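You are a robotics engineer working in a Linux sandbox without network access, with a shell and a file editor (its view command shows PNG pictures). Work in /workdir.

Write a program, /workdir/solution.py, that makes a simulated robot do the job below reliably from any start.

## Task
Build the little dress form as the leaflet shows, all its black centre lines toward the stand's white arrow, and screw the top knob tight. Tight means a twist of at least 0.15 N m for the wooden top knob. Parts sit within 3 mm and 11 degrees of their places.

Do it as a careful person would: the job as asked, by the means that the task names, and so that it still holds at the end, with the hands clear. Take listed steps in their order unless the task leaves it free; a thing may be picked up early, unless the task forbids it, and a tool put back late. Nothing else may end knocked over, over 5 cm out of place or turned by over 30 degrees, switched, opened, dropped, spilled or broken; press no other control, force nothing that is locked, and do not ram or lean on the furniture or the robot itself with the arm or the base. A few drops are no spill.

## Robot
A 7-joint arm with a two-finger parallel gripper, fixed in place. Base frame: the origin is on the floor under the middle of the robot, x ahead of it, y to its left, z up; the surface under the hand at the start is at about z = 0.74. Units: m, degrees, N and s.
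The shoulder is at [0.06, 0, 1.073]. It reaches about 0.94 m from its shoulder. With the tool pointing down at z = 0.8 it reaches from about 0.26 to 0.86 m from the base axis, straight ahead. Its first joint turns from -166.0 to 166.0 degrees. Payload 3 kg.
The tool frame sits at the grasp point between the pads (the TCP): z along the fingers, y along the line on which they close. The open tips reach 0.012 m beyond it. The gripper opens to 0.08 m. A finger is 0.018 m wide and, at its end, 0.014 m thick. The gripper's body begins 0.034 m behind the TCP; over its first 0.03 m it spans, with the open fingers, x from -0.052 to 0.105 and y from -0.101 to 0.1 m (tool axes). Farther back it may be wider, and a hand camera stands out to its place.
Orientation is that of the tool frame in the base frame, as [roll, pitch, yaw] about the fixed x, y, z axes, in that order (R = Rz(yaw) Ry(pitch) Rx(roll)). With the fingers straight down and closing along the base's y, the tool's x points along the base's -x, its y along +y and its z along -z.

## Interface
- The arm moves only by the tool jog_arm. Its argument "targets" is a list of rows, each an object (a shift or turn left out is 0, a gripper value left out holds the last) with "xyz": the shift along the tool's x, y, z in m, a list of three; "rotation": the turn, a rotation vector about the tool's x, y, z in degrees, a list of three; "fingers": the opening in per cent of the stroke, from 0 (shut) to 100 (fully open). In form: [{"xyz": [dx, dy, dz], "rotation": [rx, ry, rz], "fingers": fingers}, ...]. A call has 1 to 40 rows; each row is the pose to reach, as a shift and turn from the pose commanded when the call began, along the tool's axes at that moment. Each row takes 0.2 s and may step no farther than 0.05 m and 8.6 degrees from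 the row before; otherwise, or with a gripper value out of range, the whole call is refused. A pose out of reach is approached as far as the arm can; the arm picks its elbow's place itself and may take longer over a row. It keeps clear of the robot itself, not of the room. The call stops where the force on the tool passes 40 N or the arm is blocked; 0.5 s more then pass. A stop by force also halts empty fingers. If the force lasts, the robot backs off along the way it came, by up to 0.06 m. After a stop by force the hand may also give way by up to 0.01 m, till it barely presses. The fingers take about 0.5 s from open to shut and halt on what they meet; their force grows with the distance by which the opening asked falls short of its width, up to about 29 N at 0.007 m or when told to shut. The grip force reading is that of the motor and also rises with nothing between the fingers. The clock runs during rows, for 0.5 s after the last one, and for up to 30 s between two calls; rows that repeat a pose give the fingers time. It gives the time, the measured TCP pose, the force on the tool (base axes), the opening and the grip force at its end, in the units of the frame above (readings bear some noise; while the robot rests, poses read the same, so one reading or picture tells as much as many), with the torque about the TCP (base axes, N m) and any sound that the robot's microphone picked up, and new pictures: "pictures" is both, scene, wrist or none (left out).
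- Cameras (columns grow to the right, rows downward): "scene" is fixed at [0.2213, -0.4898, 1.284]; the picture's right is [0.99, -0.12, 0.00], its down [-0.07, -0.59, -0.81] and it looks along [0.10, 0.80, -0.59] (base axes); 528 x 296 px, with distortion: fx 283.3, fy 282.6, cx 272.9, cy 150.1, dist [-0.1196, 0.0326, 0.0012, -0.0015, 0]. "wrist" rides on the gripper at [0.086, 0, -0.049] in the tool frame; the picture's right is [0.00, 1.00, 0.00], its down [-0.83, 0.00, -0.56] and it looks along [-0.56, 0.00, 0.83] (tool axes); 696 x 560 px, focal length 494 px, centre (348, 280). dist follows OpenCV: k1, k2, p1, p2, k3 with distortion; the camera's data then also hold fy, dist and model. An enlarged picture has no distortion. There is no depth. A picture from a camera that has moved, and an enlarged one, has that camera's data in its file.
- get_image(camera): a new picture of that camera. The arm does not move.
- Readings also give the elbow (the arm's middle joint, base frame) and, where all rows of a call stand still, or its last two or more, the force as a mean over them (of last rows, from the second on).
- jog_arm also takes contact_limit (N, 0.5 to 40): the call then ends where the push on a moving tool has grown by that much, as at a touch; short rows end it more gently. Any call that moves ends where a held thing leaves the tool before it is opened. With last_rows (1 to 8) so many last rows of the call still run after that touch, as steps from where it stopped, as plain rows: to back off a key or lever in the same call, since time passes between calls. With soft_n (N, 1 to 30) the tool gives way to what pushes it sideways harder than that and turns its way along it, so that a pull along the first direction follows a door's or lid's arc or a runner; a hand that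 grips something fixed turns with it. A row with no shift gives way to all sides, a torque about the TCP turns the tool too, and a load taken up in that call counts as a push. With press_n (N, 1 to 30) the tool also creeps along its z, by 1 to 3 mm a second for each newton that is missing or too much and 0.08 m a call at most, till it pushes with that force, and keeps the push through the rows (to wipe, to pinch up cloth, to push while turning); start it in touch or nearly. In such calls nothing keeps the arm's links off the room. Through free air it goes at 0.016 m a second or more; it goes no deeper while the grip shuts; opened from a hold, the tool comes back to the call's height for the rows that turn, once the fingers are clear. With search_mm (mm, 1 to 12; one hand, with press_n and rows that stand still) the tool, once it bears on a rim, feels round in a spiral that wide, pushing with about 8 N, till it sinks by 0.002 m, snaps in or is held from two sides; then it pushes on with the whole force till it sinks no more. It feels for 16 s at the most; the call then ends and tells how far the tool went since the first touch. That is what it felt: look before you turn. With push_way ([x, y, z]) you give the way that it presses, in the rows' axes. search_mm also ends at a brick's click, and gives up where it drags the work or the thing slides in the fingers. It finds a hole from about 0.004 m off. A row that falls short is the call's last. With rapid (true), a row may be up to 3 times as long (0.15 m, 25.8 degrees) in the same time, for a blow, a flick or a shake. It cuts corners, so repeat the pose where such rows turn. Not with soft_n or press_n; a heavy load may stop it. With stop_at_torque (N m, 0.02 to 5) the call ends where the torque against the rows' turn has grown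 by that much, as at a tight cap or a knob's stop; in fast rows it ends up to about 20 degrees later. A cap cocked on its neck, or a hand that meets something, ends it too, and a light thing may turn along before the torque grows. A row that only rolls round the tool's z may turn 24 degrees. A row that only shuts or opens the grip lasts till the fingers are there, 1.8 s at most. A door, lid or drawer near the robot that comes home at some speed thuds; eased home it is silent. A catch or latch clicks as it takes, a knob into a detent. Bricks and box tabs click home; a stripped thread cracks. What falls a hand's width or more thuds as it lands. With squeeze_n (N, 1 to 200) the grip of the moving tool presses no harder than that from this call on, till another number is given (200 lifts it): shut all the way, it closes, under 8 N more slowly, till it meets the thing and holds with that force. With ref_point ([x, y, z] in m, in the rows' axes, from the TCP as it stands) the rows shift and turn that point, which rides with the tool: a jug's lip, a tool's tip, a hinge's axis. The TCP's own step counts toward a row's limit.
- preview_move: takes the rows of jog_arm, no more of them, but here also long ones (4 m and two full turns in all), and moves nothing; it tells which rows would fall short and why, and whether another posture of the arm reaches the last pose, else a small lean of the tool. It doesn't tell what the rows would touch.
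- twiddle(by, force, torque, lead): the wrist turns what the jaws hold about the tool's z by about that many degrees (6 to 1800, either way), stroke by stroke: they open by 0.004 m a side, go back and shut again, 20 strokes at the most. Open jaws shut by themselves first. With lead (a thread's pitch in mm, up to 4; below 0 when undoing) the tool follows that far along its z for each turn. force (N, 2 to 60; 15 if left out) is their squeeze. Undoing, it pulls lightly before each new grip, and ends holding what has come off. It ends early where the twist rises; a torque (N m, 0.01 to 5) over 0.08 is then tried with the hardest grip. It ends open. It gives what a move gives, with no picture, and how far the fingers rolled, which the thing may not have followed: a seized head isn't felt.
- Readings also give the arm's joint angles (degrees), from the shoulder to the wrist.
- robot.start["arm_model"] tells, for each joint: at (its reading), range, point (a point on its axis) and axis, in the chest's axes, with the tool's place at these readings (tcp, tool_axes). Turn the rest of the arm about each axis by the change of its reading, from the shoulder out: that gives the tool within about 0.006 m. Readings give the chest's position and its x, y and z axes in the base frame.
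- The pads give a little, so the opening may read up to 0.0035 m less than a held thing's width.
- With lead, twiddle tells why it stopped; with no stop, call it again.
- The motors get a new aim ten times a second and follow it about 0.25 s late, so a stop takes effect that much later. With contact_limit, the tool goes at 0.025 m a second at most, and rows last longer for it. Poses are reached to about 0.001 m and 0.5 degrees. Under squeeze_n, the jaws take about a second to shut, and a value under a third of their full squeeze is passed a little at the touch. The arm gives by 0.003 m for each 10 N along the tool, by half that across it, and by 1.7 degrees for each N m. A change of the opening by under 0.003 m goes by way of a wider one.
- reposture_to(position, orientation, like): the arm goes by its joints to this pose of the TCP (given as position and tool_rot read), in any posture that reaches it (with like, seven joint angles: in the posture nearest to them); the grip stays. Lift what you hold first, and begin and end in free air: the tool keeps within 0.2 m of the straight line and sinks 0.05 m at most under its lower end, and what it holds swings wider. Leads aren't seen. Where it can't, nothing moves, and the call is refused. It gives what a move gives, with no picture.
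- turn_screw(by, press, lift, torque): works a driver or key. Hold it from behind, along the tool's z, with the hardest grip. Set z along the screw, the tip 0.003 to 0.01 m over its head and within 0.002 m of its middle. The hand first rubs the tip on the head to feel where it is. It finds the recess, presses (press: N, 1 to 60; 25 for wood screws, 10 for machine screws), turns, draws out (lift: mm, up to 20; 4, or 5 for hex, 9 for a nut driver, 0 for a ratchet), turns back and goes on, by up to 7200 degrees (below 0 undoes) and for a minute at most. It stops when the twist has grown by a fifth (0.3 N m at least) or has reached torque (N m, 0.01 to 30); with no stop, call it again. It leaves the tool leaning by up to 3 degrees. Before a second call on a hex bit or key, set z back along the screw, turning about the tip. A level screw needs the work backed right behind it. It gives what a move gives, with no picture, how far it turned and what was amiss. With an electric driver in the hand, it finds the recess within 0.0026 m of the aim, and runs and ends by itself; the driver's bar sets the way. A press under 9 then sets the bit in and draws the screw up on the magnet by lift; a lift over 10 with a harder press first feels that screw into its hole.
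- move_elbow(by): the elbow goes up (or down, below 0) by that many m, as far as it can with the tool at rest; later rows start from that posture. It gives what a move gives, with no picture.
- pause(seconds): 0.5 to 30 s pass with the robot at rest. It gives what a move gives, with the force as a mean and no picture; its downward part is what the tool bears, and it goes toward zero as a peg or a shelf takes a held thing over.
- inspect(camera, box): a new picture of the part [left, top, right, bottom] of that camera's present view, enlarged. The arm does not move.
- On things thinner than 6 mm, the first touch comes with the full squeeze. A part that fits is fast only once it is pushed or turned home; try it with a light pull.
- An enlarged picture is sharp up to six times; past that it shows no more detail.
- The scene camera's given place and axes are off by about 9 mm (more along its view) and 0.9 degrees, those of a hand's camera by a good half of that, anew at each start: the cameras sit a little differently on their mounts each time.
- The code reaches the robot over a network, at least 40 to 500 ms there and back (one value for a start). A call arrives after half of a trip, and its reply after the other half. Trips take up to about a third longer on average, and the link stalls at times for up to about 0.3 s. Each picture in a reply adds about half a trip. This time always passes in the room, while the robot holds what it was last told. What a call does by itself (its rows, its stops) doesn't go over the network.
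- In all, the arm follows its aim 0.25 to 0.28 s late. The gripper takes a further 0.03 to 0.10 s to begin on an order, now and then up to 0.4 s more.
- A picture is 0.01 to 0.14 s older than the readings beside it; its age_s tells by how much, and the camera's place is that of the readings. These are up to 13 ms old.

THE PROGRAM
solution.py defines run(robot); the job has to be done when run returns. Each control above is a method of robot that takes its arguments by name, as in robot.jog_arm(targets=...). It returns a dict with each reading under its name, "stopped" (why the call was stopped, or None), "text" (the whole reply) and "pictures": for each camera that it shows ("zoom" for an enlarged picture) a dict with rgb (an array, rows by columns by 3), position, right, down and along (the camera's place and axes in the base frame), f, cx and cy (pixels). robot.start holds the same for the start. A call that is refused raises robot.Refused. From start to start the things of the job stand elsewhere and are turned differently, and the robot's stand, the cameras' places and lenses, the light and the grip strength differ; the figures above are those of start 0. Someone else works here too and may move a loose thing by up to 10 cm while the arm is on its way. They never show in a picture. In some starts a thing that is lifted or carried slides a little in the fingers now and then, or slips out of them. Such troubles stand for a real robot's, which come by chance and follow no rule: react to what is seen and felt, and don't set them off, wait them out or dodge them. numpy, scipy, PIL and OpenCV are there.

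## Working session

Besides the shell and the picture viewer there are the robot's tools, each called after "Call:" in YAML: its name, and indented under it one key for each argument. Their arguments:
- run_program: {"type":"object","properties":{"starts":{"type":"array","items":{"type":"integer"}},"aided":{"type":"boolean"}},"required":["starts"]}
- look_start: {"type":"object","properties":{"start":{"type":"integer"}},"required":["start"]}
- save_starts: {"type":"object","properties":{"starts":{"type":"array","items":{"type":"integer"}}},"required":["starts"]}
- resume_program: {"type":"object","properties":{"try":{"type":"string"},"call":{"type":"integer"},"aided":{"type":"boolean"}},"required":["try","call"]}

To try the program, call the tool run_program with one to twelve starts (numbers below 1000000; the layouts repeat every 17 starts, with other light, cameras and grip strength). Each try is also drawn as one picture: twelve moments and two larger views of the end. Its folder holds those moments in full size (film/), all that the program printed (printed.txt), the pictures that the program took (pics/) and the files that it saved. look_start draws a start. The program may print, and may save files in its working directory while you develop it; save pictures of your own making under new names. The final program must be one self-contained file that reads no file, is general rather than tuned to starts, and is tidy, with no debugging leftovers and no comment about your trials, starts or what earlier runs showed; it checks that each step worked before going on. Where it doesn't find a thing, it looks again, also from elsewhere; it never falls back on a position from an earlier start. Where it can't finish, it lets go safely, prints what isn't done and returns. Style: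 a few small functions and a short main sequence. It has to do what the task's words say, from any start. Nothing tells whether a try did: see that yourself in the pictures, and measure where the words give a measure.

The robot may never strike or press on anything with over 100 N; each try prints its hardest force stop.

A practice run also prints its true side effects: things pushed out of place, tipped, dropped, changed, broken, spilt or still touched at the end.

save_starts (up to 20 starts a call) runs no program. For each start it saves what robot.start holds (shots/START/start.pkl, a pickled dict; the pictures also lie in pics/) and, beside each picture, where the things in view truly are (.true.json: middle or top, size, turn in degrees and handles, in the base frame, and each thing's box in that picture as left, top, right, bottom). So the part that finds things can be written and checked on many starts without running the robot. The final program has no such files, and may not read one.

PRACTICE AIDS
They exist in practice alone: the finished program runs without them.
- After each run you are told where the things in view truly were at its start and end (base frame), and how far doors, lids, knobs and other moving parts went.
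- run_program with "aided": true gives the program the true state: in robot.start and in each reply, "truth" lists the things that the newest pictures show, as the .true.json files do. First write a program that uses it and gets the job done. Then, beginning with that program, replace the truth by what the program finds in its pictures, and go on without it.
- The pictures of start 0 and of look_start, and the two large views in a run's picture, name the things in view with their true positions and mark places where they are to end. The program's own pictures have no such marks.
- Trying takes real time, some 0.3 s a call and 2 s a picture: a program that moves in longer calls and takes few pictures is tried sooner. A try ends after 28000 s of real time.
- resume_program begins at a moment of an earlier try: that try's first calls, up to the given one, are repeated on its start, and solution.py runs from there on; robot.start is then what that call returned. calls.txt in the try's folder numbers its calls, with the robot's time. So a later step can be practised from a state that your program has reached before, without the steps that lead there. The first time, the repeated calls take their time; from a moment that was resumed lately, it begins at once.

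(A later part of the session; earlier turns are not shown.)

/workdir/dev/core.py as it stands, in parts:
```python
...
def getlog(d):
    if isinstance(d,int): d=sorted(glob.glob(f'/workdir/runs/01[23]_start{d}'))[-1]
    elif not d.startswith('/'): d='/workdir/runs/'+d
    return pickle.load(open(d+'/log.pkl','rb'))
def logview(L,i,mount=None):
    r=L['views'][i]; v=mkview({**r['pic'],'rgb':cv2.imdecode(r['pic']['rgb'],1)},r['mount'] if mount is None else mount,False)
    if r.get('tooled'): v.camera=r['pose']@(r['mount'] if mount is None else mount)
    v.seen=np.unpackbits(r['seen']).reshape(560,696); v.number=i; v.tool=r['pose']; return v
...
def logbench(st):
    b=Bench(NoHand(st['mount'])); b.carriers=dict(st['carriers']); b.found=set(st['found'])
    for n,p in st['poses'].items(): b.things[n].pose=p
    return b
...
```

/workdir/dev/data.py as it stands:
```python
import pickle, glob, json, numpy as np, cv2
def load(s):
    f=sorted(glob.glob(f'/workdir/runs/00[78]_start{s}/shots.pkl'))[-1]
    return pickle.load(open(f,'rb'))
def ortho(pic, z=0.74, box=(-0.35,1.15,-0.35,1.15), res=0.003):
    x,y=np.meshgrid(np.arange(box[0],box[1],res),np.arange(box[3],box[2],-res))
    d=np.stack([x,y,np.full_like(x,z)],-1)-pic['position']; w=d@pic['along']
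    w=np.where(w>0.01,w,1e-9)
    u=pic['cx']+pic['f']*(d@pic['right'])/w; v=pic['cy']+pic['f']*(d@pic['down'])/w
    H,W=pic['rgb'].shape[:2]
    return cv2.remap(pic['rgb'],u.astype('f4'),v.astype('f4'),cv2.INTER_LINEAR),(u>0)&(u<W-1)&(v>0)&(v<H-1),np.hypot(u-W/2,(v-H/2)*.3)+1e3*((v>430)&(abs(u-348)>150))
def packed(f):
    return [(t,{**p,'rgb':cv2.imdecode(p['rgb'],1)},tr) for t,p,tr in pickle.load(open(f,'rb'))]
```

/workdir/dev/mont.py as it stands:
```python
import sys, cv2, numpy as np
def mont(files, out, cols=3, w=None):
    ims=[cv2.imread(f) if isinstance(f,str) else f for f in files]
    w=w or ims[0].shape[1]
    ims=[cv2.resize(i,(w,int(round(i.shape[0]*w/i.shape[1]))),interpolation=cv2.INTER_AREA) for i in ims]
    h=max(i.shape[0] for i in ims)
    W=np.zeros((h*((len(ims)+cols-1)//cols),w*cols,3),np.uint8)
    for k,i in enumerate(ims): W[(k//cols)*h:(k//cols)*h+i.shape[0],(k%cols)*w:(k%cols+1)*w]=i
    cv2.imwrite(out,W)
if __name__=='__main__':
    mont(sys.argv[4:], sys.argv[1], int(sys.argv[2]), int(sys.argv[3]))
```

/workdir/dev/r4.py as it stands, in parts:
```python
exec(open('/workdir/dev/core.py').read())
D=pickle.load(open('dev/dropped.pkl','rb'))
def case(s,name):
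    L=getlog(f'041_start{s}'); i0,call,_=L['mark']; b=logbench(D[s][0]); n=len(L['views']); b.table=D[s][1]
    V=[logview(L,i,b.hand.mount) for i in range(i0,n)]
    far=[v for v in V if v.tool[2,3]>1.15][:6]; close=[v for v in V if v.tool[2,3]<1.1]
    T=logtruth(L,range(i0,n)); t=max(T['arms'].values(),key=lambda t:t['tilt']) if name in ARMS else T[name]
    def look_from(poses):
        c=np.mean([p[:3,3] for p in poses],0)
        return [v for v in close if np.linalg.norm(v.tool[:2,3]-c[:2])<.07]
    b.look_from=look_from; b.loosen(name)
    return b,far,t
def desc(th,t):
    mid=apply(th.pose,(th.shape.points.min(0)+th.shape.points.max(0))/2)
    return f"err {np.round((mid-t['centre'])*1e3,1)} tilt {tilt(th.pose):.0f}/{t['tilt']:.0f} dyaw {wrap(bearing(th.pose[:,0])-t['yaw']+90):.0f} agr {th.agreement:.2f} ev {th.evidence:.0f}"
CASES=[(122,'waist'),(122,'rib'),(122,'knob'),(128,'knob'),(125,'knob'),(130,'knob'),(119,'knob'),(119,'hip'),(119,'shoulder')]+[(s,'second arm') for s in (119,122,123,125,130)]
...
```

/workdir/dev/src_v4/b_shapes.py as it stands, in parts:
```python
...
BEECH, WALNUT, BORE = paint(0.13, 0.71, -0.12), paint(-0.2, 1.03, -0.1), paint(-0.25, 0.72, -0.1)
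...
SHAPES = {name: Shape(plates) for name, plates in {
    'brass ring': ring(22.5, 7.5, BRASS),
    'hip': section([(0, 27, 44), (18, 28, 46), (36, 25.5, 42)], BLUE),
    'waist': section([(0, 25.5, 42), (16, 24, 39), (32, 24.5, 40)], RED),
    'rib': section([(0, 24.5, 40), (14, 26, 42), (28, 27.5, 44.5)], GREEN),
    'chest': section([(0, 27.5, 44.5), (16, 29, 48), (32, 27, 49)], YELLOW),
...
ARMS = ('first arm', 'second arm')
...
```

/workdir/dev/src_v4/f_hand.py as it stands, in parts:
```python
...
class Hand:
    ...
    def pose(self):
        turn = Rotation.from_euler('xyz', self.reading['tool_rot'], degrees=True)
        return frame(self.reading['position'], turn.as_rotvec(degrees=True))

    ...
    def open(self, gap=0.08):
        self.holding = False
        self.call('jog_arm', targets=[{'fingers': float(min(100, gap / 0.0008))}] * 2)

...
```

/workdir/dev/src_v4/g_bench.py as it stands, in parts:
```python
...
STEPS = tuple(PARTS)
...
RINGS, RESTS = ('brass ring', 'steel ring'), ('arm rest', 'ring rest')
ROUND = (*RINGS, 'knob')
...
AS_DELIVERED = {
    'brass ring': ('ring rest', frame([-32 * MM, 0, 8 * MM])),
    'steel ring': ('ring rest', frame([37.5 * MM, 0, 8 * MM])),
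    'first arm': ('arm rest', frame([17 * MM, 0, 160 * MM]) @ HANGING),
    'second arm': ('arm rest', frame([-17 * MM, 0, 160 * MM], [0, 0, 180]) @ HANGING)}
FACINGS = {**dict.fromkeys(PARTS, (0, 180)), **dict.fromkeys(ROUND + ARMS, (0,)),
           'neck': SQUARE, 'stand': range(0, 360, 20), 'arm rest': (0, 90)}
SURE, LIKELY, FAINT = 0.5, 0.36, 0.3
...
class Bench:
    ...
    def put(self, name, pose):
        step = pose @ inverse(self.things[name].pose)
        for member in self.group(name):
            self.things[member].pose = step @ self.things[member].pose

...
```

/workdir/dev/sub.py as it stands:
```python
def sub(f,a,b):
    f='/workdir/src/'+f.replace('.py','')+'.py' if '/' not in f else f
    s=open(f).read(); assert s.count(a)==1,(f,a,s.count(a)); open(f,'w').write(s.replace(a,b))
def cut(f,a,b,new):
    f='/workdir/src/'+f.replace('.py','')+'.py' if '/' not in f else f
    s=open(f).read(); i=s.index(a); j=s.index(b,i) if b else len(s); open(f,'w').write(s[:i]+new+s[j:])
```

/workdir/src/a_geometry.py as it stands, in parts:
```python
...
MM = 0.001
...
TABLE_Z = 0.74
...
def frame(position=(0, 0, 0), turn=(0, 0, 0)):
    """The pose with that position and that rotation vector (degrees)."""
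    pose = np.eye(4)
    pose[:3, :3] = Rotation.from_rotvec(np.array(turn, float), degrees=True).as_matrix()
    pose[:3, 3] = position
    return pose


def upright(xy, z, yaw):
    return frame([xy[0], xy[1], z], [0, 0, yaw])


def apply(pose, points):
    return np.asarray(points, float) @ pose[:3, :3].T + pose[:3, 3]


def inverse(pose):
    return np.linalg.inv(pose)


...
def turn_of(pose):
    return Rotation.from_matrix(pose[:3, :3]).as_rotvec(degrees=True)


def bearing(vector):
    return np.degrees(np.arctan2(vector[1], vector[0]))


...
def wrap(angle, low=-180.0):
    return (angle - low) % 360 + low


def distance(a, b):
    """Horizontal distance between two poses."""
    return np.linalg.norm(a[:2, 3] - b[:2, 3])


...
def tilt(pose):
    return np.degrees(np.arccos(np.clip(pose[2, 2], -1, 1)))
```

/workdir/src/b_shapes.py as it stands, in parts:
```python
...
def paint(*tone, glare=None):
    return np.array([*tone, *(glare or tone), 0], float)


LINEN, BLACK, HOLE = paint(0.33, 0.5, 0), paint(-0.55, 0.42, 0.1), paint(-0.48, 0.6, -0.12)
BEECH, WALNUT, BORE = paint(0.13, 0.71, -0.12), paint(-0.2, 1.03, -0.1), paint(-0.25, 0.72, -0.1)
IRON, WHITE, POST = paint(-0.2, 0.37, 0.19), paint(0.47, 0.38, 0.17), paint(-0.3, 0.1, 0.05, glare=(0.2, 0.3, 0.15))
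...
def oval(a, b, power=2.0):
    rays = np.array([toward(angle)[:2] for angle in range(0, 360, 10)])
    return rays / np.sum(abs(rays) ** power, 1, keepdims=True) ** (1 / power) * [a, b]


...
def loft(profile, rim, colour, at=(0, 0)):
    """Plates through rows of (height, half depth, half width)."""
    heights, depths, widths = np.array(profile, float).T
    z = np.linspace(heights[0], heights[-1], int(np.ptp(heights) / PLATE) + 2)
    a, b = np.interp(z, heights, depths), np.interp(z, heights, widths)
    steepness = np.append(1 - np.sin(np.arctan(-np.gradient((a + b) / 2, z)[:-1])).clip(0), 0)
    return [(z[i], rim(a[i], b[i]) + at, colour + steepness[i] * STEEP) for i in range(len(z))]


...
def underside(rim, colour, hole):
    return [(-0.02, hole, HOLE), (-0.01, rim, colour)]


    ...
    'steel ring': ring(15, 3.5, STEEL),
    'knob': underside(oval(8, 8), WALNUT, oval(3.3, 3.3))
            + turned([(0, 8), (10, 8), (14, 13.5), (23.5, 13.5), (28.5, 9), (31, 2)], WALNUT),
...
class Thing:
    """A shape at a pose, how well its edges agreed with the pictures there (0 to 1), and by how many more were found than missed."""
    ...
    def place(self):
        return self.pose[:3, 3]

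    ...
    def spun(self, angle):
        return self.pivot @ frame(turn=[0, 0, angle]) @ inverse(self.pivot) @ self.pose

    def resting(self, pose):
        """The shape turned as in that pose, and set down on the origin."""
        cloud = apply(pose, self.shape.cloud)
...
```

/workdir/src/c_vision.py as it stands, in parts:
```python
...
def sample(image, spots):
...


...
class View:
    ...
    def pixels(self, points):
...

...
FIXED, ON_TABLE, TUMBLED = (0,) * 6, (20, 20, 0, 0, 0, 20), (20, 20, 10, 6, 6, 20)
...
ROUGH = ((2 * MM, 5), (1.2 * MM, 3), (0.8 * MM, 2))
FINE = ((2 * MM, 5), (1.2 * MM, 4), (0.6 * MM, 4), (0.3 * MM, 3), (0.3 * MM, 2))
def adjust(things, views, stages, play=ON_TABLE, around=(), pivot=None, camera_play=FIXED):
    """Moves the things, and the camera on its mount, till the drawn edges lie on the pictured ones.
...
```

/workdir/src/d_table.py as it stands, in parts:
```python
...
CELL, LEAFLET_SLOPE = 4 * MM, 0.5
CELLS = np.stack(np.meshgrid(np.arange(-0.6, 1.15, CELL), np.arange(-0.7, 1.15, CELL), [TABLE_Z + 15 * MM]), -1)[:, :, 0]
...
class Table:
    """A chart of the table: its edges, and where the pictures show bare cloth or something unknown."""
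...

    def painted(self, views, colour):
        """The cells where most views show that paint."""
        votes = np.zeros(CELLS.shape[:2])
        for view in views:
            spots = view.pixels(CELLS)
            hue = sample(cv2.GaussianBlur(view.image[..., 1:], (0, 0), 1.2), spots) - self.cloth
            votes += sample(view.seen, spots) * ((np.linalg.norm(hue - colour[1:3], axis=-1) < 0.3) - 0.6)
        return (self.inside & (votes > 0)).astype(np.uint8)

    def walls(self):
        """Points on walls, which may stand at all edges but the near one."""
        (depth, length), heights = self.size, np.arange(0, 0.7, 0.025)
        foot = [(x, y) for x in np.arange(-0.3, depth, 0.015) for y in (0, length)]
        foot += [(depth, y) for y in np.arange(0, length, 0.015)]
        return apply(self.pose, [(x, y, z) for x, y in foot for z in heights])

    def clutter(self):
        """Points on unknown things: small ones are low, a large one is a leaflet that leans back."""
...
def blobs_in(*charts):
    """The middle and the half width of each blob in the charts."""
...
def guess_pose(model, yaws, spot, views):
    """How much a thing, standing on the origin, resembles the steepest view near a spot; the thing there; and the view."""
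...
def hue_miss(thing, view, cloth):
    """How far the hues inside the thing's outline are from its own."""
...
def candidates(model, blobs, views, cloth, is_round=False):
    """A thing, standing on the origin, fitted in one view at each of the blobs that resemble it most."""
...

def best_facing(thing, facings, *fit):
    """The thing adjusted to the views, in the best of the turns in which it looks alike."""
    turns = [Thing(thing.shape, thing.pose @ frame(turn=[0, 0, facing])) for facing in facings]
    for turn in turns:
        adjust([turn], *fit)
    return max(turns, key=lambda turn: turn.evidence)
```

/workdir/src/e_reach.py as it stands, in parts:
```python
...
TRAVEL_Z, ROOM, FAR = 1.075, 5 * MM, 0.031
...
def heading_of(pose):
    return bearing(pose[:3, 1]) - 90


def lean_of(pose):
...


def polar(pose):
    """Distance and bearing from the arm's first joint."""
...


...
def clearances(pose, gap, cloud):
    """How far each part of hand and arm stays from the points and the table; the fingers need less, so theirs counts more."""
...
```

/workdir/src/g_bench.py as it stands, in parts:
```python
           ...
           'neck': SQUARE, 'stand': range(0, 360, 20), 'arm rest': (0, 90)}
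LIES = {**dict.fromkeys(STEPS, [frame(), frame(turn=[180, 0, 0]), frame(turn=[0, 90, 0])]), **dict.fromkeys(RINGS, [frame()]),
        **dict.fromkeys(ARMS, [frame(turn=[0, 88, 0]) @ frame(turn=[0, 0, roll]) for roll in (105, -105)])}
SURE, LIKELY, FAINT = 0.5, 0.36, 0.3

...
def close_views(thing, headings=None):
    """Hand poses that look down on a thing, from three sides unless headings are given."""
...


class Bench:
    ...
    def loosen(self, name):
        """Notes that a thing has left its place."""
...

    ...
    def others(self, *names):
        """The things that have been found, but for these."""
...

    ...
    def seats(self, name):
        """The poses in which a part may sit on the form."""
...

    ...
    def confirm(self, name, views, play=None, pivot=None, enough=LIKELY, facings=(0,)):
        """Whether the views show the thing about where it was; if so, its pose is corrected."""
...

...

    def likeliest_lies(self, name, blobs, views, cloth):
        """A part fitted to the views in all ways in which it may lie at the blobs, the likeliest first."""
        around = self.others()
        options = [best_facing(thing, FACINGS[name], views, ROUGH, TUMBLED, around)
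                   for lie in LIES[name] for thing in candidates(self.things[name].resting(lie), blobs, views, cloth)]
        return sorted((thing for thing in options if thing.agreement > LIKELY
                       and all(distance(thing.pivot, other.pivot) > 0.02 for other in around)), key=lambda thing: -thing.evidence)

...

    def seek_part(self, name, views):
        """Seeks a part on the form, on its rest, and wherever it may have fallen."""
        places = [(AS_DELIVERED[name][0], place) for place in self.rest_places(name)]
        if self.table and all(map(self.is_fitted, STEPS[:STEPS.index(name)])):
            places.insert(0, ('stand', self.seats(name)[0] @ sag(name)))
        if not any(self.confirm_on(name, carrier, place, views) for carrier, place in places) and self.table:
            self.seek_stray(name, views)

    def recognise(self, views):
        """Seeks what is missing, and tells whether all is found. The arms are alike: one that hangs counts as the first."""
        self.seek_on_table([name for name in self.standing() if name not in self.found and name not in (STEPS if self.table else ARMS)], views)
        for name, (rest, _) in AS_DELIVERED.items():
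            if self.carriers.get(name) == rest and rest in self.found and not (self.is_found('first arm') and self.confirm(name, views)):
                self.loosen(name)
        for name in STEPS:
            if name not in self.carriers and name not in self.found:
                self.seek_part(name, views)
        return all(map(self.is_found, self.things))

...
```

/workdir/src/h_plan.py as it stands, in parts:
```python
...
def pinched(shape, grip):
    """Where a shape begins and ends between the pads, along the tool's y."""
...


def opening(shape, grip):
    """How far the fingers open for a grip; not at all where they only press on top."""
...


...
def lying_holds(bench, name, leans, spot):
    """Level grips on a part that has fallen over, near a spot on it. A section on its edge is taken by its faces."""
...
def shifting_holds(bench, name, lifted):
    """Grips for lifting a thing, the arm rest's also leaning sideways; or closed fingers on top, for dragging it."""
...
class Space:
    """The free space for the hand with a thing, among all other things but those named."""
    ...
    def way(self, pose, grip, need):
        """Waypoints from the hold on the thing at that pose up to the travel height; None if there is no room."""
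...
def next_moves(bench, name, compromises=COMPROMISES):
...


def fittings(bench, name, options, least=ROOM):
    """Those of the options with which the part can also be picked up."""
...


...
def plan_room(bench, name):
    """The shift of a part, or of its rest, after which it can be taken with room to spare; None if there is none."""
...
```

View /workdir/m.png

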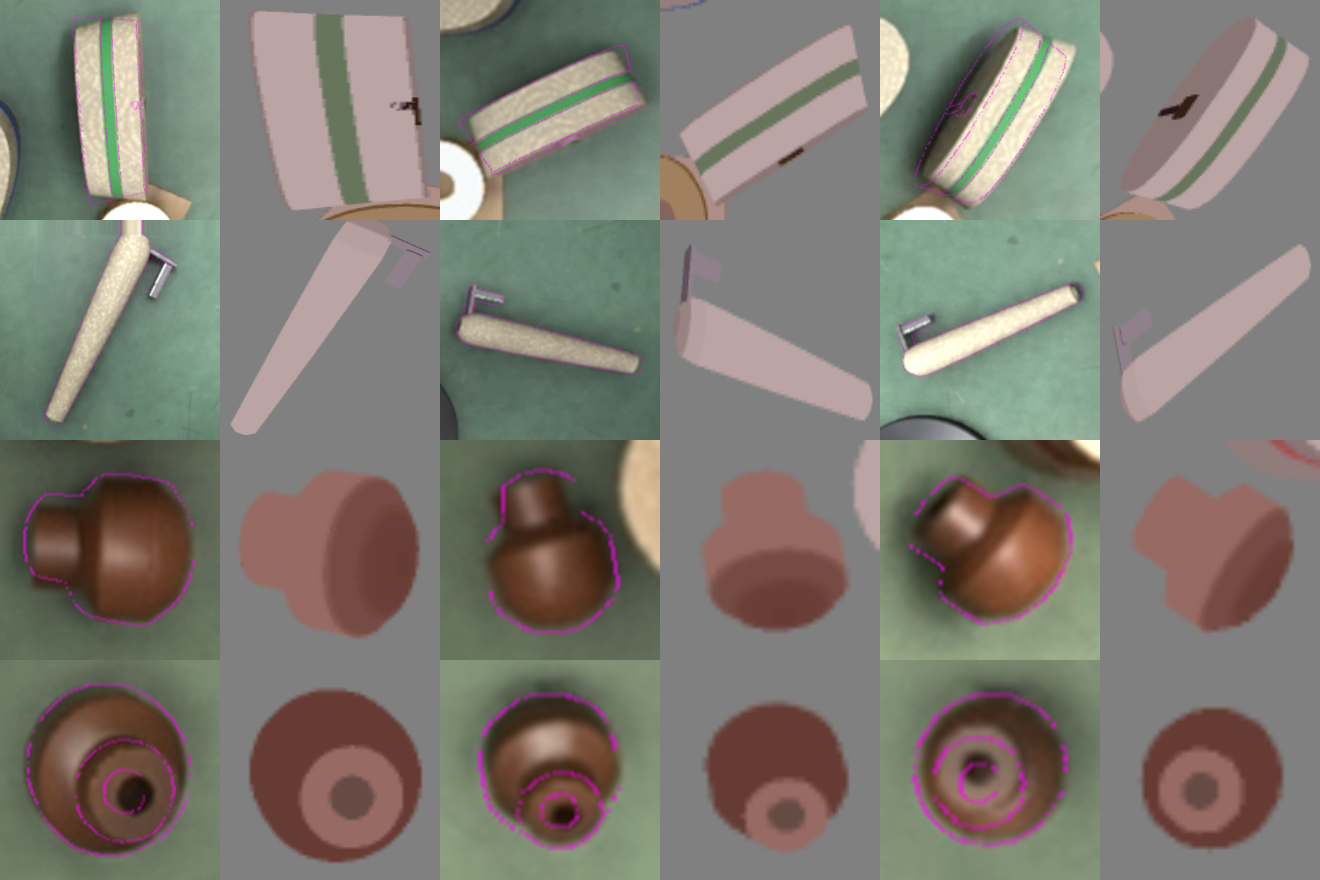

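```bash
cd /workdir; cat > /tmp/e4.py <<'EOF'
exec(open('/workdir/dev/sub.py').read())
sub('b_shapes', "np.append(1 - np.sin(np.arctan(-np.gradient((a + b) / 2, z)[:-1])).clip(0), 0)", "np.append(1 - abs(np.sin(np.arctan(np.gradient((a + b) / 2, z)[:-1]))), 0)")
sub('b_shapes', "underside(oval(8, 8), WALNUT, oval(3.3, 3.3))", "underside(oval(8, 8), WALNUT, oval(2.7, 2.7))")
sub('b_shapes', "paint(-0.2, 1.03, -0.1), paint(-0.25", "paint(-0.2, 1.03, -0.1), paint(-0.25")
cut('g_bench', "LIES = {", "SURE, LIKELY", '''LIES = {**dict.fromkeys(STEPS, [(0, 0), (180, 0), (90, 0)]), **dict.fromkeys(RINGS, [(0, 0)]),
        **dict.fromkeys(ARMS, [(88, 105), (88, -105)]), 'knob': [(0, 0), (180, 0), (162, 0), (90, 0)]}
''')
cut('g_bench', "    def likeliest_lies(", "    def seek_part", '''    def fit_stray(self, name, thing, views, stages):
        """The part fitted to the views from about that pose, also turned end for end."""
        ends = [thing.pose] if tilt(thing.pose) < 30 else [thing.pose, thing.spun(180)]
        return most_evident(best_facing(Thing(thing.shape, pose), FACINGS[name], views, stages,
                                        ON_TABLE if name in ROUND else TUMBLED, self.others()) for pose in ends)

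    def likeliest_lies(self, name, blobs, views, cloth):
        """A part fitted to the views in all ways in which it may lie (tipped and rolled) at the blobs, the likeliest first."""
        lies = [self.things[name].resting(frame(turn=[0, tip, 0]) @ frame(turn=[0, 0, roll])) for tip, roll in LIES[name]]
        options = [self.fit_stray(name, thing, views, ROUGH) for lie in lies for thing in candidates(lie, blobs, views, cloth)]
        options = [thing for thing in options if all(distance(thing.pivot, other.pivot) > 0.02 for other in self.others())]
        return sorted((thing for thing in options if thing.agreement > LIKELY), key=lambda thing: -thing.evidence)

    def seek_stray(self, name, views):
        """Seeks a part that may lie any way up, with a close look at what resembles it most."""
        table = Table(views, self.others())
        blobs = [(spot, width) for spot, width in blobs_in(table.painted(views, np.median(SHAPES[name].colours, 0)), table.covered)
                 if all(distance(frame(spot), other.pose) > 0.025 for other in self.others())]
        for first in self.likeliest_lies(name, blobs, views, table.cloth)[:1]:
            close = self.look_from(close_views(first))
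            views += close
            near = [blob for blob in blobs if distance(frame(blob[0]), first.pivot) < 0.06]
            options = [first, *self.likeliest_lies(name, near, close or views, table.cloth)[:3]]
            thing = most_evident(self.fit_stray(name, option, views, FINE) for option in options)
            if thing.agreement > SURE:
                is_flat = tilt(thing.pose) < 4 and thing.place[2] < TABLE_Z + 4 * MM
                self.put(name, upright(thing.place, TABLE_Z, bearing(thing.pose[:, 0])) if is_flat else thing.pose)
                self.found.add(name)

''')
sub('d_table', '''def best_facing(''', '''def most_evident(things):
    return max(things, key=lambda thing: thing.evidence)


def best_facing(''')
sub('d_table', "    return max(turns, key=lambda turn: turn.evidence)", "    return most_evident(turns)")
EOF
python3 /tmp/e4.py
cat > dev/r6.py <<'EOF'
exec(open('/workdir/dev/r4.py').read().split('def one')[0])
def one(c):
    b,far,t=case(*c); name=c[1]; t0=time.time(); seen=[]
    f0=b.fit_stray
    def fs(n,th,v,st):
        r=f0(n,th,v,st)
        if st is FINE: seen.append(desc(r,t))
        return r
    b.fit_stray=fs
    b.seek_stray(name,far); print(c,'FOUND' if name in b.found else 'MISSING',desc(b.things[name],t),f'{time.time()-t0:.0f}s',*seen,sep='\n      ' if '-v' in sys.argv else ' | ',flush=True)
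    return name in b.found and b.things[name].pose
if __name__=='__main__':
    with Pool(2) as p: R=p.map(one,CASES,1)
    for (s,n),r in zip(CASES,R):
        if r is not False: D[s][0]['poses'][n]=r; D[s][0]['found'].add(n)
    pickle.dump(D,open('dev/dropped.pkl','wb'))
EOF
time python3 dev/r6.py -v
```

```text
(122, 'rib')
      FOUND
      err [ 1.1 -1.2 -0.6] tilt 88/84 dyaw 69 agr 0.00 ev 0
      12s
      err [ 1.1 -1.2 -0.6] tilt 88/84 dyaw 69 agr 0.66 ev 714
      err [ 0.9 -1.3 -0.6] tilt 88/84 dyaw 64 agr 0.62 ev 578
(122, 'waist')
      FOUND
      err [ 0.2 -0.5  0.1] tilt 180/180 dyaw -180 agr 0.00 ev 0
      13s
      err [ 0.2 -0.5  0.1] tilt 180/180 dyaw -180 agr 0.77 ev 885
      err [ 0.2 -0.5  0.1] tilt 180/180 dyaw -180 agr 0.77 ev 882
      err [-0.7 -0.3  3.2] tilt 6/180 dyaw 2 agr 0.45 ev -16
(122, 'knob')
      FOUND
      err [ 0.1 -0.4  0.5] tilt 0/0 dyaw 52 agr 0.00 ev 0
      9s
      err [ 0.1 -0.4  0.5] tilt 0/0 dyaw 52 agr 0.71 ev 129
      err [ 0.1 -0.4  0.5] tilt 0/0 dyaw 52 agr 0.71 ev 129
      err [-2.4  1.6 -1.5] tilt 90/0 dyaw 31 agr 0.57 ev 58
      err [0.1 0.1 0.5] tilt 180/0 dyaw -165 agr 0.44 ev -8
(128, 'knob')
      FOUND
      err [0.5 0.2 0.5] tilt 0/0 dyaw -103 agr 0.00 ev 0
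      8s
      err [0.5 0.2 0.5] tilt 0/0 dyaw -103 agr 0.77 ev 106
      err [0.5 0.2 0.5] tilt 0/0 dyaw -103 agr 0.77 ev 106
      err [-1.3 -2.1 -1.5] tilt 90/0 dyaw 168 agr 0.59 ev 47
      err [ 0.6 -0.1  0.5] tilt 180/0 dyaw 143 agr 0.50 ev 28
(125, 'knob')
      FOUND
      err [-0.5 -0.2 -0.5] tilt 90/90 dyaw -175 agr 0.00 ev 0
      8s
      err [-0.5 -0.2 -0.5] tilt 90/90 dyaw -178 agr 0.77 ev 250
      err [-0.4 -0.3 -0.5] tilt 90/90 dyaw -179 agr 0.77 ev 245
      err [-0.2  1.1  1.5] tilt 0/90 dyaw 51 agr 0.59 ev 102
      err [-0.1  1.1  1.5] tilt 180/90 dyaw -17 agr 0.47 ev 23
(130, 'knob')
      FOUND
      err [-0.3  0.7 -0.7] tilt 162/162 dyaw 63 agr 0.00 ev 0
      9s
      err [-0.3  0.7 -0.7] tilt 162/162 dyaw 63 agr 0.61 ev 213
      err [-0.8 -0.1 -0.5] tilt 0/162 dyaw 150 agr 0.68 ev 177
      err [-0.4  0.5 -0.5] tilt 180/162 dyaw -114 agr 0.50 ev 61
      err [ 2.1  1.4 -2.5] tilt 90/162 dyaw -171 agr 0.57 ev 105
(119, 'knob')
      FOUND
      err [-0.2 -0.3  0.5] tilt 180/180 dyaw 150 agr 0.00 ev 0
      9s
      err [-0.2 -0.3  0.5] tilt 180/180 dyaw 25 agr 0.63 ev 204
      err [-0.2 -0.3  0.5] tilt 180/180 dyaw 150 agr 0.63 ev 206
      err [-0.5 -0.3  0.5] tilt 0/180 dyaw -47 agr 0.65 ev 149
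      err [ 1.7 -2.  -1.5] tilt 90/180 dyaw 90 agr 0.58 ev 103
(119, 'hip')
      FOUND
      err [ 0.4  0.3 -0.3] tilt 14/15 dyaw 1 agr 0.00 ev 0
      15s
      err [ 0.4  0.3 -0.3] tilt 14/15 dyaw 1 agr 0.70 ev 1352
      err [ 0.4  0.3 -0.3] tilt 14/15 dyaw 1 agr 0.70 ev 1351
      err [ 0.4  0.3 -0.3] tilt 14/15 dyaw 1 agr 0.70 ev 1350
      err [ 1.5  2.2 -0.6] tilt 174/15 dyaw 2 agr 0.39 ev -282
(119, 'shoulder')
      MISSING
      err [0.1 0.2 0.3] tilt 15/14 dyaw -2 agr 0.00 ev 0
      7s
(119, 'second arm')
      MISSING
      err [ 192.7 -197.6   75.4] tilt 2/88 dyaw 8 agr 0.00 ev 0
      7s
(122, 'second arm')
      FOUND
      err [-0.6 -1.8  0.2] tilt 88/88 dyaw 90 agr 0.00 ev 0
      11s
      err [-0.7 -1.8  0.2] tilt 88/88 dyaw 90 agr 0.73 ev 758
      err [-0.6 -1.8  0.2] tilt 88/88 dyaw 90 agr 0.73 ev 759
      err [-14.5 -11.9   1.3] tilt 88/88 dyaw -91 agr 0.65 ev 526
(123, 'second arm')
      FOUND
      err [0.4 0.2 0.4] tilt 88/88 dyaw 90 agr 0.00 ev 0
      11s
      err [0.4 0.2 0.4] tilt 88/88 dyaw 90 agr 0.74 ev 885
      err [0.4 0.2 0.4] tilt 88/88 dyaw 90 agr 0.74 ev 886
      err [ 11.  -12.9  -0.7] tilt 88/88 dyaw -91 agr 0.65 ev 602
(125, 'second arm')
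      FOUND
      err [-0.4 -1.5 -0.3] tilt 89/88 dyaw 90 agr 0.00 ev 0
      9s
      err [-0.4 -1.5 -0.3] tilt 89/88 dyaw 90 agr 0.72 ev 547
      err [-0.4 -1.5 -0.3] tilt 89/88 dyaw 90 agr 0.72 ev 545
      err [-13.8 -12.7   0.2] tilt 89/88 dyaw -91 agr 0.63 ev 364
(130, 'second arm')
      FOUND
      err [-0.2 -1.3  0.7] tilt 88/88 dyaw 90 agr 0.00 ev 0
      14s
      err [-0.2 -1.3  0.7] tilt 88/88 dyaw 90 agr 0.71 ev 698
      err [ -9.4 -16.    0.5] tilt 87/88 dyaw -92 agr 0.61 ev 453
      err [-0.2 -1.3  0.8] tilt 88/88 dyaw 90 agr 0.71 ev 698
      err [ -9.4 -15.9   0. ] tilt 87/88 dyaw -92 agr 0.61 ev 450
real	1m19.101s
user	2m22.820s
sys	0m0.813s
```

```bash
cd /workdir; python3 - <<'EOF'
exec(open('/workdir/dev/sub.py').read())
sub('g_bench', "[(88, 105), (88, -105)]", "[(88, 105), (88, -105), (88, 0)]")
EOF
cat > dev/r7.py <<'EOF'
exec(open('/workdir/dev/r4.py').read().split('def one')[0])
pics=[]
for c in (CASES[8],CASES[9]):
    b,far,t=case(*c); name=c[1]; print(c)
    table = Table(far, b.others())
    blobs = blobs_in(table.painted(far, np.median(SHAPES[name].colours, 0)),table.covered)
    near=[(p,w) for p,w in blobs if np.linalg.norm((p-t['centre'])[:2])<.08]
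    print([(np.round((p-t['centre'])[:2]*1e3).tolist(),round(float(w)*1e3)) for p,w in near])
    for tip,roll in LIES[name]:
        model=b.things[name].resting(frame(turn=[0,tip,0])@frame(turn=[0,0,roll]))
        for p,w in near[:3]:
            l,th,v=guess_pose(model,range(0,360,12),p,far); s=f'   lie {tip} {roll} like {l:.2f} hue {hue_miss(th,v,table.cloth):.2f} {desc(th,t)[:40]}'
            adjust([th],[v],ROUGH[:2]); s+=f' -> {th.agreement:.2f} hue {hue_miss(th,v,table.cloth):.2f}'
            th=b.fit_stray(name,th,far,ROUGH); print(s+' -> '+desc(th,t))
    pa=table.painted(far, np.median(SHAPES[name].colours, 0))
    im=np.dstack([table.covered*200,pa*255,table.inside*60]).astype('u1'); cv2.circle(im,(int((t['centre'][0]+.6)/CELL),int((t['centre'][1]+.7)/CELL)),2,(0,0,255),-1)
    pics.append(cv2.resize(im[::-1][60:300,170:410],None,fx=2.5,fy=2.5,interpolation=0))
mont(pics,'m.png',2)
EOF
python3 dev/r7.py
```

```text
(119, 'shoulder')
[([-50.0, -10.0], 50)]
   lie 0 0 like 0.61 hue 0.03 err [  4.4   0.2 -12. ] tilt 0/14 dyaw - -> 0.41 hue 0.03 -> err [ 0.   0.  -0.2] tilt 15/14 dyaw -2 agr 0.54 ev 180
   lie 180 0 like 0.55 hue 0.03 err [  4.4   3.2 -12. ] tilt 180/14 dyaw -> 0.28 hue 0.03 -> err [ -1.7  -0.7 -22.7] tilt 167/14 dyaw 0 agr 0.36 ev -130
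   lie 90 0 like 0.45 hue 0.05 err [ 0.2 -5.5 -0.2] tilt 90/14 dyaw 9 a -> 0.24 hue 0.05 -> err [ 1.3 -3.3 -1.2] tilt 82/14 dyaw -46 agr 0.26 ev -277
(119, 'second arm')
[([-10.0, 46.0], 36), ([-62.0, 6.0], 14)]
   lie 88 105 like 0.44 hue 0.03 err [  7.2   4.  -11.1] tilt 88/88 dyaw  -> 0.52 hue 0.03 -> err [  3.9   5.3 -12.9] tilt 88/88 dyaw 100 agr 0.53 ev 121
   lie 88 105 like 0.42 hue 0.03 err [-15.2  -0.7 -11.1] tilt 88/88 dyaw  -> 0.36 hue 0.03 -> err [-7.9 -7.4 -9.3] tilt 91/88 dyaw -77 agr 0.41 ev -58
   lie 88 -105 like 0.53 hue 0.03 err [ -6.5  -9.6 -11.1] tilt 88/88 dyaw  -> 0.52 hue 0.03 -> err [ -9.6  -5.6 -10.8] tilt 88/88 dyaw -82 agr 0.52 ev 101
   lie 88 -105 like 0.51 hue 0.03 err [-13.6  -3.2 -11.1] tilt 88/88 dyaw  -> 0.51 hue 0.03 -> err [ -9.6  -5.6 -10.9] tilt 88/88 dyaw -82 agr 0.52 ev 103
   lie 88 0 like 0.54 hue 0.03 err [ 0.5 -3.1  0.1] tilt 88/88 dyaw 8 a -> 0.54 hue 0.03 -> err [-1.9  0.6  0.3] tilt 87/88 dyaw 47 agr 0.55 ev 141
   lie 88 0 like 0.55 hue 0.03 err [-6.5  3.3  0.1] tilt 88/88 dyaw 8 a -> 0.53 hue 0.03 -> err [-2.   0.7  0.1] tilt 87/88 dyaw 62 agr 0.56 ev 154
```

View /workdir/m.png

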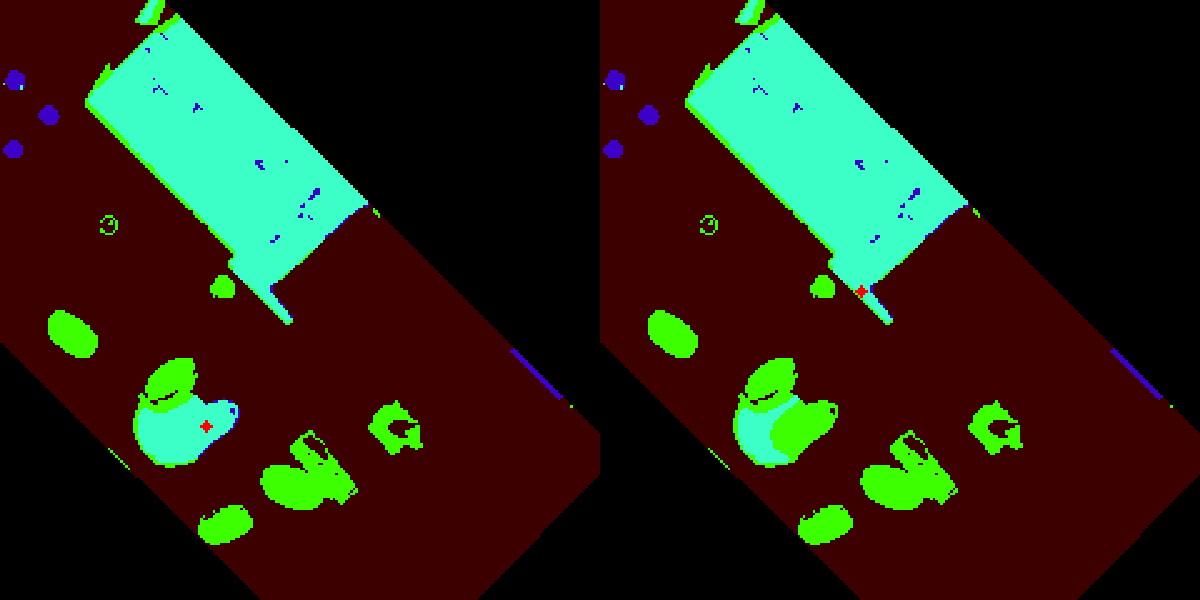

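```bash
cd /workdir; cat > /tmp/e5.py <<'EOF'
exec(open('/workdir/dev/sub.py').read())
cut('d_table', "    def painted(", "    def walls", '''    def painted(self, views, colour):
        """The cells where most views show that paint."""
        votes = np.zeros(CELLS.shape[:2])
        for view in views:
            spots = view.pixels(CELLS)
            seen, shown = sample(view.seen, spots), sample(cv2.GaussianBlur(view.image, (0, 0), 1.2), spots)
            if np.any(cloth := self.bare & (seen > 0)):
                votes += seen * ((np.linalg.norm(shown - np.median(shown[cloth], 0) - colour[:3], axis=-1) < 0.36) - 0.6)
        return (self.inside & (votes > 0)).astype(np.uint8)

''')
sub('g_bench', '''        blobs = [(spot, width) for spot, width in blobs_in(table.painted(views, np.median(SHAPES[name].colours, 0)), table.covered)
''', '''        blobs = [(spot, min(width, 0.02)) for spot, width in blobs_in(table.painted(views, SHAPES[name].colours[1]), table.covered)
''')
sub('g_bench', '''        for name, (rest, _) in AS_DELIVERED.items():
            if self.carriers''', '''        self.found |= {name for name in ('stand', *RESTS) if self.table and name not in self.found and self.confirm(name, views)}
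        for name, (rest, _) in AS_DELIVERED.items():
            if self.carriers''')
EOF
python3 /tmp/e5.py; python3 - <<'EOF'
import re
s=open('/workdir/dev/r4.py').read()
s=s.replace("b.look_from=look_from; b.loosen(name)","b.look_from=look_from; b.loosen(name)\n    if 'stand' not in b.found: print('stand', b.confirm('stand',far)); b.found.add('stand'); D[s][0]['found'].add('stand')")
open('/workdir/dev/r4.py','w').write(s)
s=open('/workdir/dev/r6.py').read()
s=s.replace("    pickle.dump(D","    D[119][0]['found'].add('stand')\n    pickle.dump(D")
open('/workdir/dev/r6.py','w').write(s)
EOF
time python3 dev/r6.py | cut -c1-150
```

```text
(122, 'rib') | FOUND | err [ 1.1 -1.2 -0.6] tilt 88/84 dyaw 68 agr 0.00 ev 0 | 17s | err [ 1.1 -1.2 -0.6] tilt 88/84 dyaw 68 agr 0.67 ev 754 | err [ 0
(122, 'waist') | FOUND | err [ 0.2 -0.5  0.1] tilt 180/180 dyaw -180 agr 0.00 ev 0 | 19s | err [ 0.2 -0.5  0.1] tilt 180/180 dyaw -180 agr 0.77 ev 883
(122, 'knob') | FOUND | err [ 0.2 -0.4  0.5] tilt 0/0 dyaw -43 agr 0.00 ev 0 | 9s | err [ 0.2 -0.4  0.5] tilt 0/0 dyaw -43 agr 0.72 ev 133 | err [ 0.2
(128, 'knob') | FOUND | err [0.5 0.2 0.5] tilt 0/0 dyaw -27 agr 0.00 ev 0 | 10s | err [0.5 0.2 0.5] tilt 0/0 dyaw -27 agr 0.77 ev 104 | err [0.5 0.2 0
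(125, 'knob') | FOUND | err [-0.5 -0.2 -0.5] tilt 90/90 dyaw -178 agr 0.00 ev 0 | 8s | err [-0.5 -0.2 -0.5] tilt 90/90 dyaw -178 agr 0.77 ev 250 | err
(130, 'knob') | FOUND | err [-0.3  0.7 -0.7] tilt 162/162 dyaw 63 agr 0.00 ev 0 | 10s | err [-0.3  0.7 -0.7] tilt 162/162 dyaw 63 agr 0.61 ev 213 | er
stand True
(119, 'knob') | FOUND | err [-0.2 -0.2  0.5] tilt 180/180 dyaw 79 agr 0.00 ev 0 | 11s | err [-0.2 -0.2  0.5] tilt 180/180 dyaw 79 agr 0.63 ev 207 | er
stand True
(119, 'hip') | FOUND | err [ 0.4  0.3 -0.3] tilt 14/15 dyaw 1 agr 0.00 ev 0 | 18s | err [ 0.4  0.3 -0.3] tilt 14/15 dyaw 1 agr 0.74 ev 1502 | err [ 0.
(119, 'shoulder') | FOUND | err [ 0.1  0.1 -0.3] tilt 15/14 dyaw -2 agr 0.00 ev 0 | 21s | err [ 0.1  0.1 -0.3] tilt 15/14 dyaw -2 agr 0.72 ev 904 | er
(119, 'second arm') | FOUND | err [-0.1 -0.4 -0.4] tilt 87/88 dyaw 83 agr 0.00 ev 0 | 28s | err [-0.1 -0.4 -0.4] tilt 87/88 dyaw 83 agr 0.58 ev 333 | 
(122, 'second arm') | FOUND | err [-0.6 -1.7  0.2] tilt 88/88 dyaw 90 agr 0.00 ev 0 | 22s | err [-0.7 -1.8  0.2] tilt 88/88 dyaw 90 agr 0.73 ev 755 | 
(125, 'second arm') | FOUND | err [-0.4 -1.5 -0.3] tilt 89/88 dyaw 90 agr 0.00 ev 0 | 22s | err [-0.4 -1.5 -0.3] tilt 89/88 dyaw 90 agr 0.72 ev 547 | 
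(123, 'second arm') | FOUND | err [0.4 0.2 0.4] tilt 88/88 dyaw 90 agr 0.00 ev 0 | 25s | err [0.4 0.2 0.4] tilt 88/88 dyaw 90 agr 0.74 ev 880 | err [0
(130, 'second arm') | FOUND | err [-0.2 -1.3  0.7] tilt 88/88 dyaw 90 agr 0.00 ev 0 | 30s | err [-0.2 -1.3  0.7] tilt 88/88 dyaw 90 agr 0.71 ev 698 | 
real	2m21.629s
user	4m5.490s
sys	0m0.737s
```

```bash
cd /workdir; cat > dev/r8.py <<'EOF'
exec(open('/workdir/dev/core.py').read())
D=pickle.load(open('dev/dropped.pkl','rb'))
CASES=[(122,'waist'),(122,'rib'),(125,'knob'),(130,'knob'),(119,'knob'),(119,'hip'),(119,'shoulder')]+[(s,'second arm') for s in (119,122,123,125,130)]
def one(c):
    s,name=c; st,tb,fx=D[s]; b=logbench(st); L=getlog(f'041_start{s}'); i0=L['mark'][0]
    far=[logview(L,i,b.hand.mount) for i in range(i0,i0+6)]
    b.table=Table(far,b.others()); b.fixtures=np.vstack([b.table.walls(),b.table.clutter()]); b.hand.walls=b.table.walls()
    for n in STEPS[:STEPS.index(name)]:
        b.things[n].pose=b.seats(n)[0]; b.carriers[n]='stand'; b.found.discard(n)
    t0=time.time(); o=[f'{c} r={polar(b.things[name].pose)[0]:.2f}']
    for k in range(3):
        opts=list(next_moves(b,name)); f=next(fittings(b,name,opts),None); o.append(f'{len(opts)} opts @{time.time()-t0:.0f}s')
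        if f:
            at,to=f.way_out[0],f.way_in[0]; part=to@inverse(f.grip); low=apply(part,SHAPES[name].cloud)[:,2].min()-TABLE_Z
            o.append(f'pick lean {lean_of(at):.0f} z {(at[2,3]-TABLE_Z)*1e3:.0f} rel.head {wrap(heading_of(at)-polar(at)[1]):.0f} w {np.ptp(pinched(SHAPES[name],f.grip))*1e3:.0f} -> lean {lean_of(to):.0f} roll {np.degrees(np.arcsin(to[2,1])):.0f} rel.head {wrap(heading_of(to)-polar(to)[1]):.0f} r {polar(to)[0]:.2f} tilt {tilt(part):.0f} fall {low*1e3:.0f}'); break
        sh=plan_room(b,name)
        if not sh: o.append('NO PLAN'); break
        o.append(f'[shift {sh.name} {distance(b.things[sh.name].pose,sh.place)*1e3:.0f}mm turn {turn_of(sh.place@inverse(b.things[sh.name].pose))[2]:.0f} lift {sh.lift} @{time.time()-t0:.0f}s]'); b.put(sh.name,sh.place)
    print(*o,flush=True)
if __name__=='__main__':
    with Pool(2) as p: p.map(one,[CASES[int(i)] for i in sys.argv[1:]] or CASES,1)
EOF
time timeout 500 python3 dev/r8.py
```

```text
(122, 'rib') r=0.41 119 opts @6s pick lean -54 z 45 rel.head -52 w 27 -> lean 0 roll 46 rel.head -17 r 0.52 tilt 43 fall -1
(122, 'waist') r=0.55 8 opts @2s [shift waist 80mm turn 90 lift 0.012 @10s] 8 opts @11s pick lean -60 z 32 rel.head -108 w 48 -> lean 52 roll -0 rel.head 103 r 0.52 tilt 68 fall 1
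(125, 'knob') r=0.41 12 opts @2s [shift knob 13mm turn 45 lift 0.012 @4s] 12 opts @5s pick lean -48 z 23 rel.head 72 w 27 -> lean 32 roll -0 rel.head 79 r 0.52 tilt 10 fall 1
(130, 'knob') r=0.56 20 opts @2s pick lean -54 z 24 rel.head 112 w 27 -> lean 28 roll -0 rel.head 79 r 0.45 tilt 98 fall -1
(119, 'knob') r=0.58 18 opts @2s pick lean 24 z 24 rel.head -35 w 25 -> lean -52 roll -0 rel.head -77 r 0.45 tilt 104 fall 1
(119, 'hip') r=0.42 16 opts @0s [shift hip 40mm turn 0 lift 0.012 @1s] 16 opts @1s pick lean -7 z 34 rel.head -5 w 52 -> lean 0 roll 0 rel.head 161 r 0.34 tilt 0 fall 224
(119, 'shoulder') r=0.42 28 opts @1s NO PLAN
(119, 'second arm') r=0.63 5 opts @0s NO PLAN
(122, 'second arm') r=0.71 2 opts @0s NO PLAN
(123, 'second arm') r=0.54 2 opts @0s NO PLAN
(130, 'second arm') r=0.63 3 opts @0s NO PLAN
(125, 'second arm') r=0.80 0 opts @0s [shift arm rest 20mm turn 20 lift 0.012 @1s] 1 opts @1s NO PLAN
real	0m18.747s
user	0m33.278s
sys	0m0.646s
```

```bash
cd /workdir; cat > dev/r9.py <<'EOF'
exec(open('/workdir/dev/r8.py').read().split('def one')[0])
for s,name in ((123,'second arm'),(122,'second arm'),(119,'shoulder')):
    st,tb,fx=D[s]; b=logbench(st); L=getlog(f'041_start{s}'); i0=L['mark'][0]
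    far=[logview(L,i,b.hand.mount) for i in range(i0,i0+6)]
    b.table=Table(far,b.others()); b.fixtures=np.vstack([b.table.walls(),b.table.clutter()]); b.hand.walls=b.table.walls()
    for n in STEPS[:STEPS.index(name)]:
        b.things[n].pose=b.seats(n)[0]; b.carriers[n]='stand'; b.found.discard(n)
    sp=Space(b,name); th=b.things[name]; print(s,name,'stand dist',distance(th.pivot,b.things['stand'].pose))
    G=list(lying_holds(b,name,(0,-40,-50,27),apply(th.pose, MM * np.array([17, 0, 3])))) if name in ARMS else shifting_holds(b,name,1)[:8]+shifting_holds(b,name,0)[:8]
    for g in G:
        at=th.pose@g; print(f'  lean {lean_of(at):.0f} g22 {g[2,2]:.2f} hanglean {lean_of(g):.0f} w {opening(th.shape,g)*1e3:.0f}',np.round(list(clearances(at,opening(th.shape,g),sp.cloud)),3), bool(sp.way(th.pose,g,ROOM)))
EOF
python3 dev/r9.py
```

```text
123 second arm stand dist 0.15940318157421735
  lean 0 g22 -0.03 hanglean -88 w 57 [ 0.048  0.     0.053  0.084 -0.011  0.14  -0.042  0.137 -0.017  0.141
 -0.068] False
  lean 0 g22 -0.03 hanglean 88 w 57 [ 0.048  0.     0.053  0.084 -0.011  0.14  -0.042  0.137 -0.017  0.141
 -0.068] False
  lean -40 g22 -0.67 hanglean 48 w 58 [-1.     0.     0.051  0.059 -0.029  0.037 -0.06   0.034 -0.012  0.04
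 -0.026] False
  lean 27 g22 -0.48 hanglean -61 w 58 [ 0.009  0.     0.058  0.074 -0.032  0.082 -0.075  0.079 -0.06   0.096
 -0.045] False
122 second arm stand dist 0.13952001550996923
  lean 0 g22 -0.04 hanglean -88 w 57 [ 0.048  0.     0.013  0.084 -0.     0.144 -0.045  0.141 -0.049  0.145
 -0.062] False
  lean 0 g22 -0.04 hanglean 88 w 57 [ 0.048  0.     0.013  0.084 -0.     0.144 -0.045  0.141 -0.049  0.145
 -0.062] False
  lean -40 g22 -0.67 hanglean 48 w 58 [ 0.016  0.     0.023  0.059 -0.006  0.1   -0.045  0.134 -0.054  0.101
 -0.012] False
  lean 27 g22 -0.49 hanglean -61 w 57 [-1.     0.     0.021  0.074 -0.017  0.125 -0.064  0.144 -0.078  0.119
 -0.033] False
119 shoulder stand dist 0.058653925446125854
  lean -14 g22 -1.00 hanglean 0 w 68 [ 0.046  0.     0.01   0.094 -0.002  0.147 -0.047  0.166 -0.05   0.174
 -0.032] False
  lean 14 g22 -1.00 hanglean 0 w 68 [ 0.046  0.     0.01   0.094 -0.002  0.147 -0.047  0.166 -0.05   0.174
 -0.032] False
  lean -22 g22 -0.99 hanglean -8 w 68 [ 0.043  0.     0.017  0.09   0.013  0.14  -0.022  0.17  -0.028  0.178
 -0.015] False
  lean 6 g22 -0.99 hanglean -8 w 68 [ 0.051  0.     0.001  0.098 -0.017  0.153 -0.055  0.16  -0.057  0.169
 -0.037] False
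  lean -6 g22 -0.99 hanglean 8 w 68 [ 0.051  0.     0.001  0.098 -0.017  0.153 -0.055  0.16  -0.057  0.169
 -0.037] False
  lean 22 g22 -0.99 hanglean 8 w 68 [ 0.031  0.     0.017  0.09   0.013  0.14  -0.022  0.17  -0.028  0.178
 -0.015] False
  lean -29 g22 -0.97 hanglean -15 w 68 [ 0.039  0.     0.023  0.085  0.025  0.13  -0.003  0.17  -0.01   0.177
  0.006] False
  lean -1 g22 -0.97 hanglean -15 w 68 [-1.     0.     0.     0.099 -0.028  0.154 -0.063  0.153 -0.056  0.164
 -0.025] False
  lean 0 g22 -0.97 hanglean 14 w 0 [ 0.095  0.     0.006  0.131 -0.036  0.186 -0.048  0.183 -0.035  0.187
 -0.02 ] False
  lean 0 g22 -0.97 hanglean 15 w 0 [ 0.095  0.     0.001  0.131 -0.036  0.186 -0.048  0.183 -0.035  0.187
 -0.02 ] False
  lean 0 g22 -0.97 hanglean 14 w 0 [ 0.095  0.     0.     0.131 -0.036  0.186 -0.048  0.183 -0.035  0.187
 -0.02 ] False
  lean 0 g22 -0.97 hanglean 12 w 0 [ 0.095  0.     0.     0.131 -0.036  0.186 -0.048  0.183 -0.035  0.187
 -0.02 ] False
  lean 0 g22 -0.97 hanglean 9 w 0 [ 0.095  0.     0.     0.131 -0.036  0.186 -0.048  0.183 -0.035  0.187
 -0.02 ] False
  lean 0 g22 -0.97 hanglean 6 w 0 [ 0.095  0.     0.     0.131 -0.036  0.186 -0.048  0.183 -0.035  0.187
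 -0.02 ] False
  lean 0 g22 -0.97 hanglean 3 w 0 [ 0.095  0.     0.     0.131 -0.036  0.186 -0.048  0.183 -0.035  0.187
 -0.02 ] False
  lean 0 g22 -0.97 hanglean -1 w 0 [ 0.095  0.     0.     0.131 -0.036  0.186 -0.048  0.183 -0.035  0.187
 -0.02 ] False
```

```bash
cd /workdir; cat >> dev/r9.py <<'EOF'
    im=np.zeros((700,700,3),'u1')
    for p in sp.cloud: cv2.circle(im,(int((p[0]+.1)*600),int(650-(p[1]+.1)*600)),1,(255,int(min(255,(p[2]-.74)*900)),0),-1)
    for p in th.cloud: cv2.circle(im,(int((p[0]+.1)*600),int(650-(p[1]+.1)*600)),1,(0,0,255),-1)
    globals().setdefault('pics',[]).append(im)
mont(pics,'m.png',3)
EOF
python3 dev/r9.py >/dev/null
```

```text
(no output)
```

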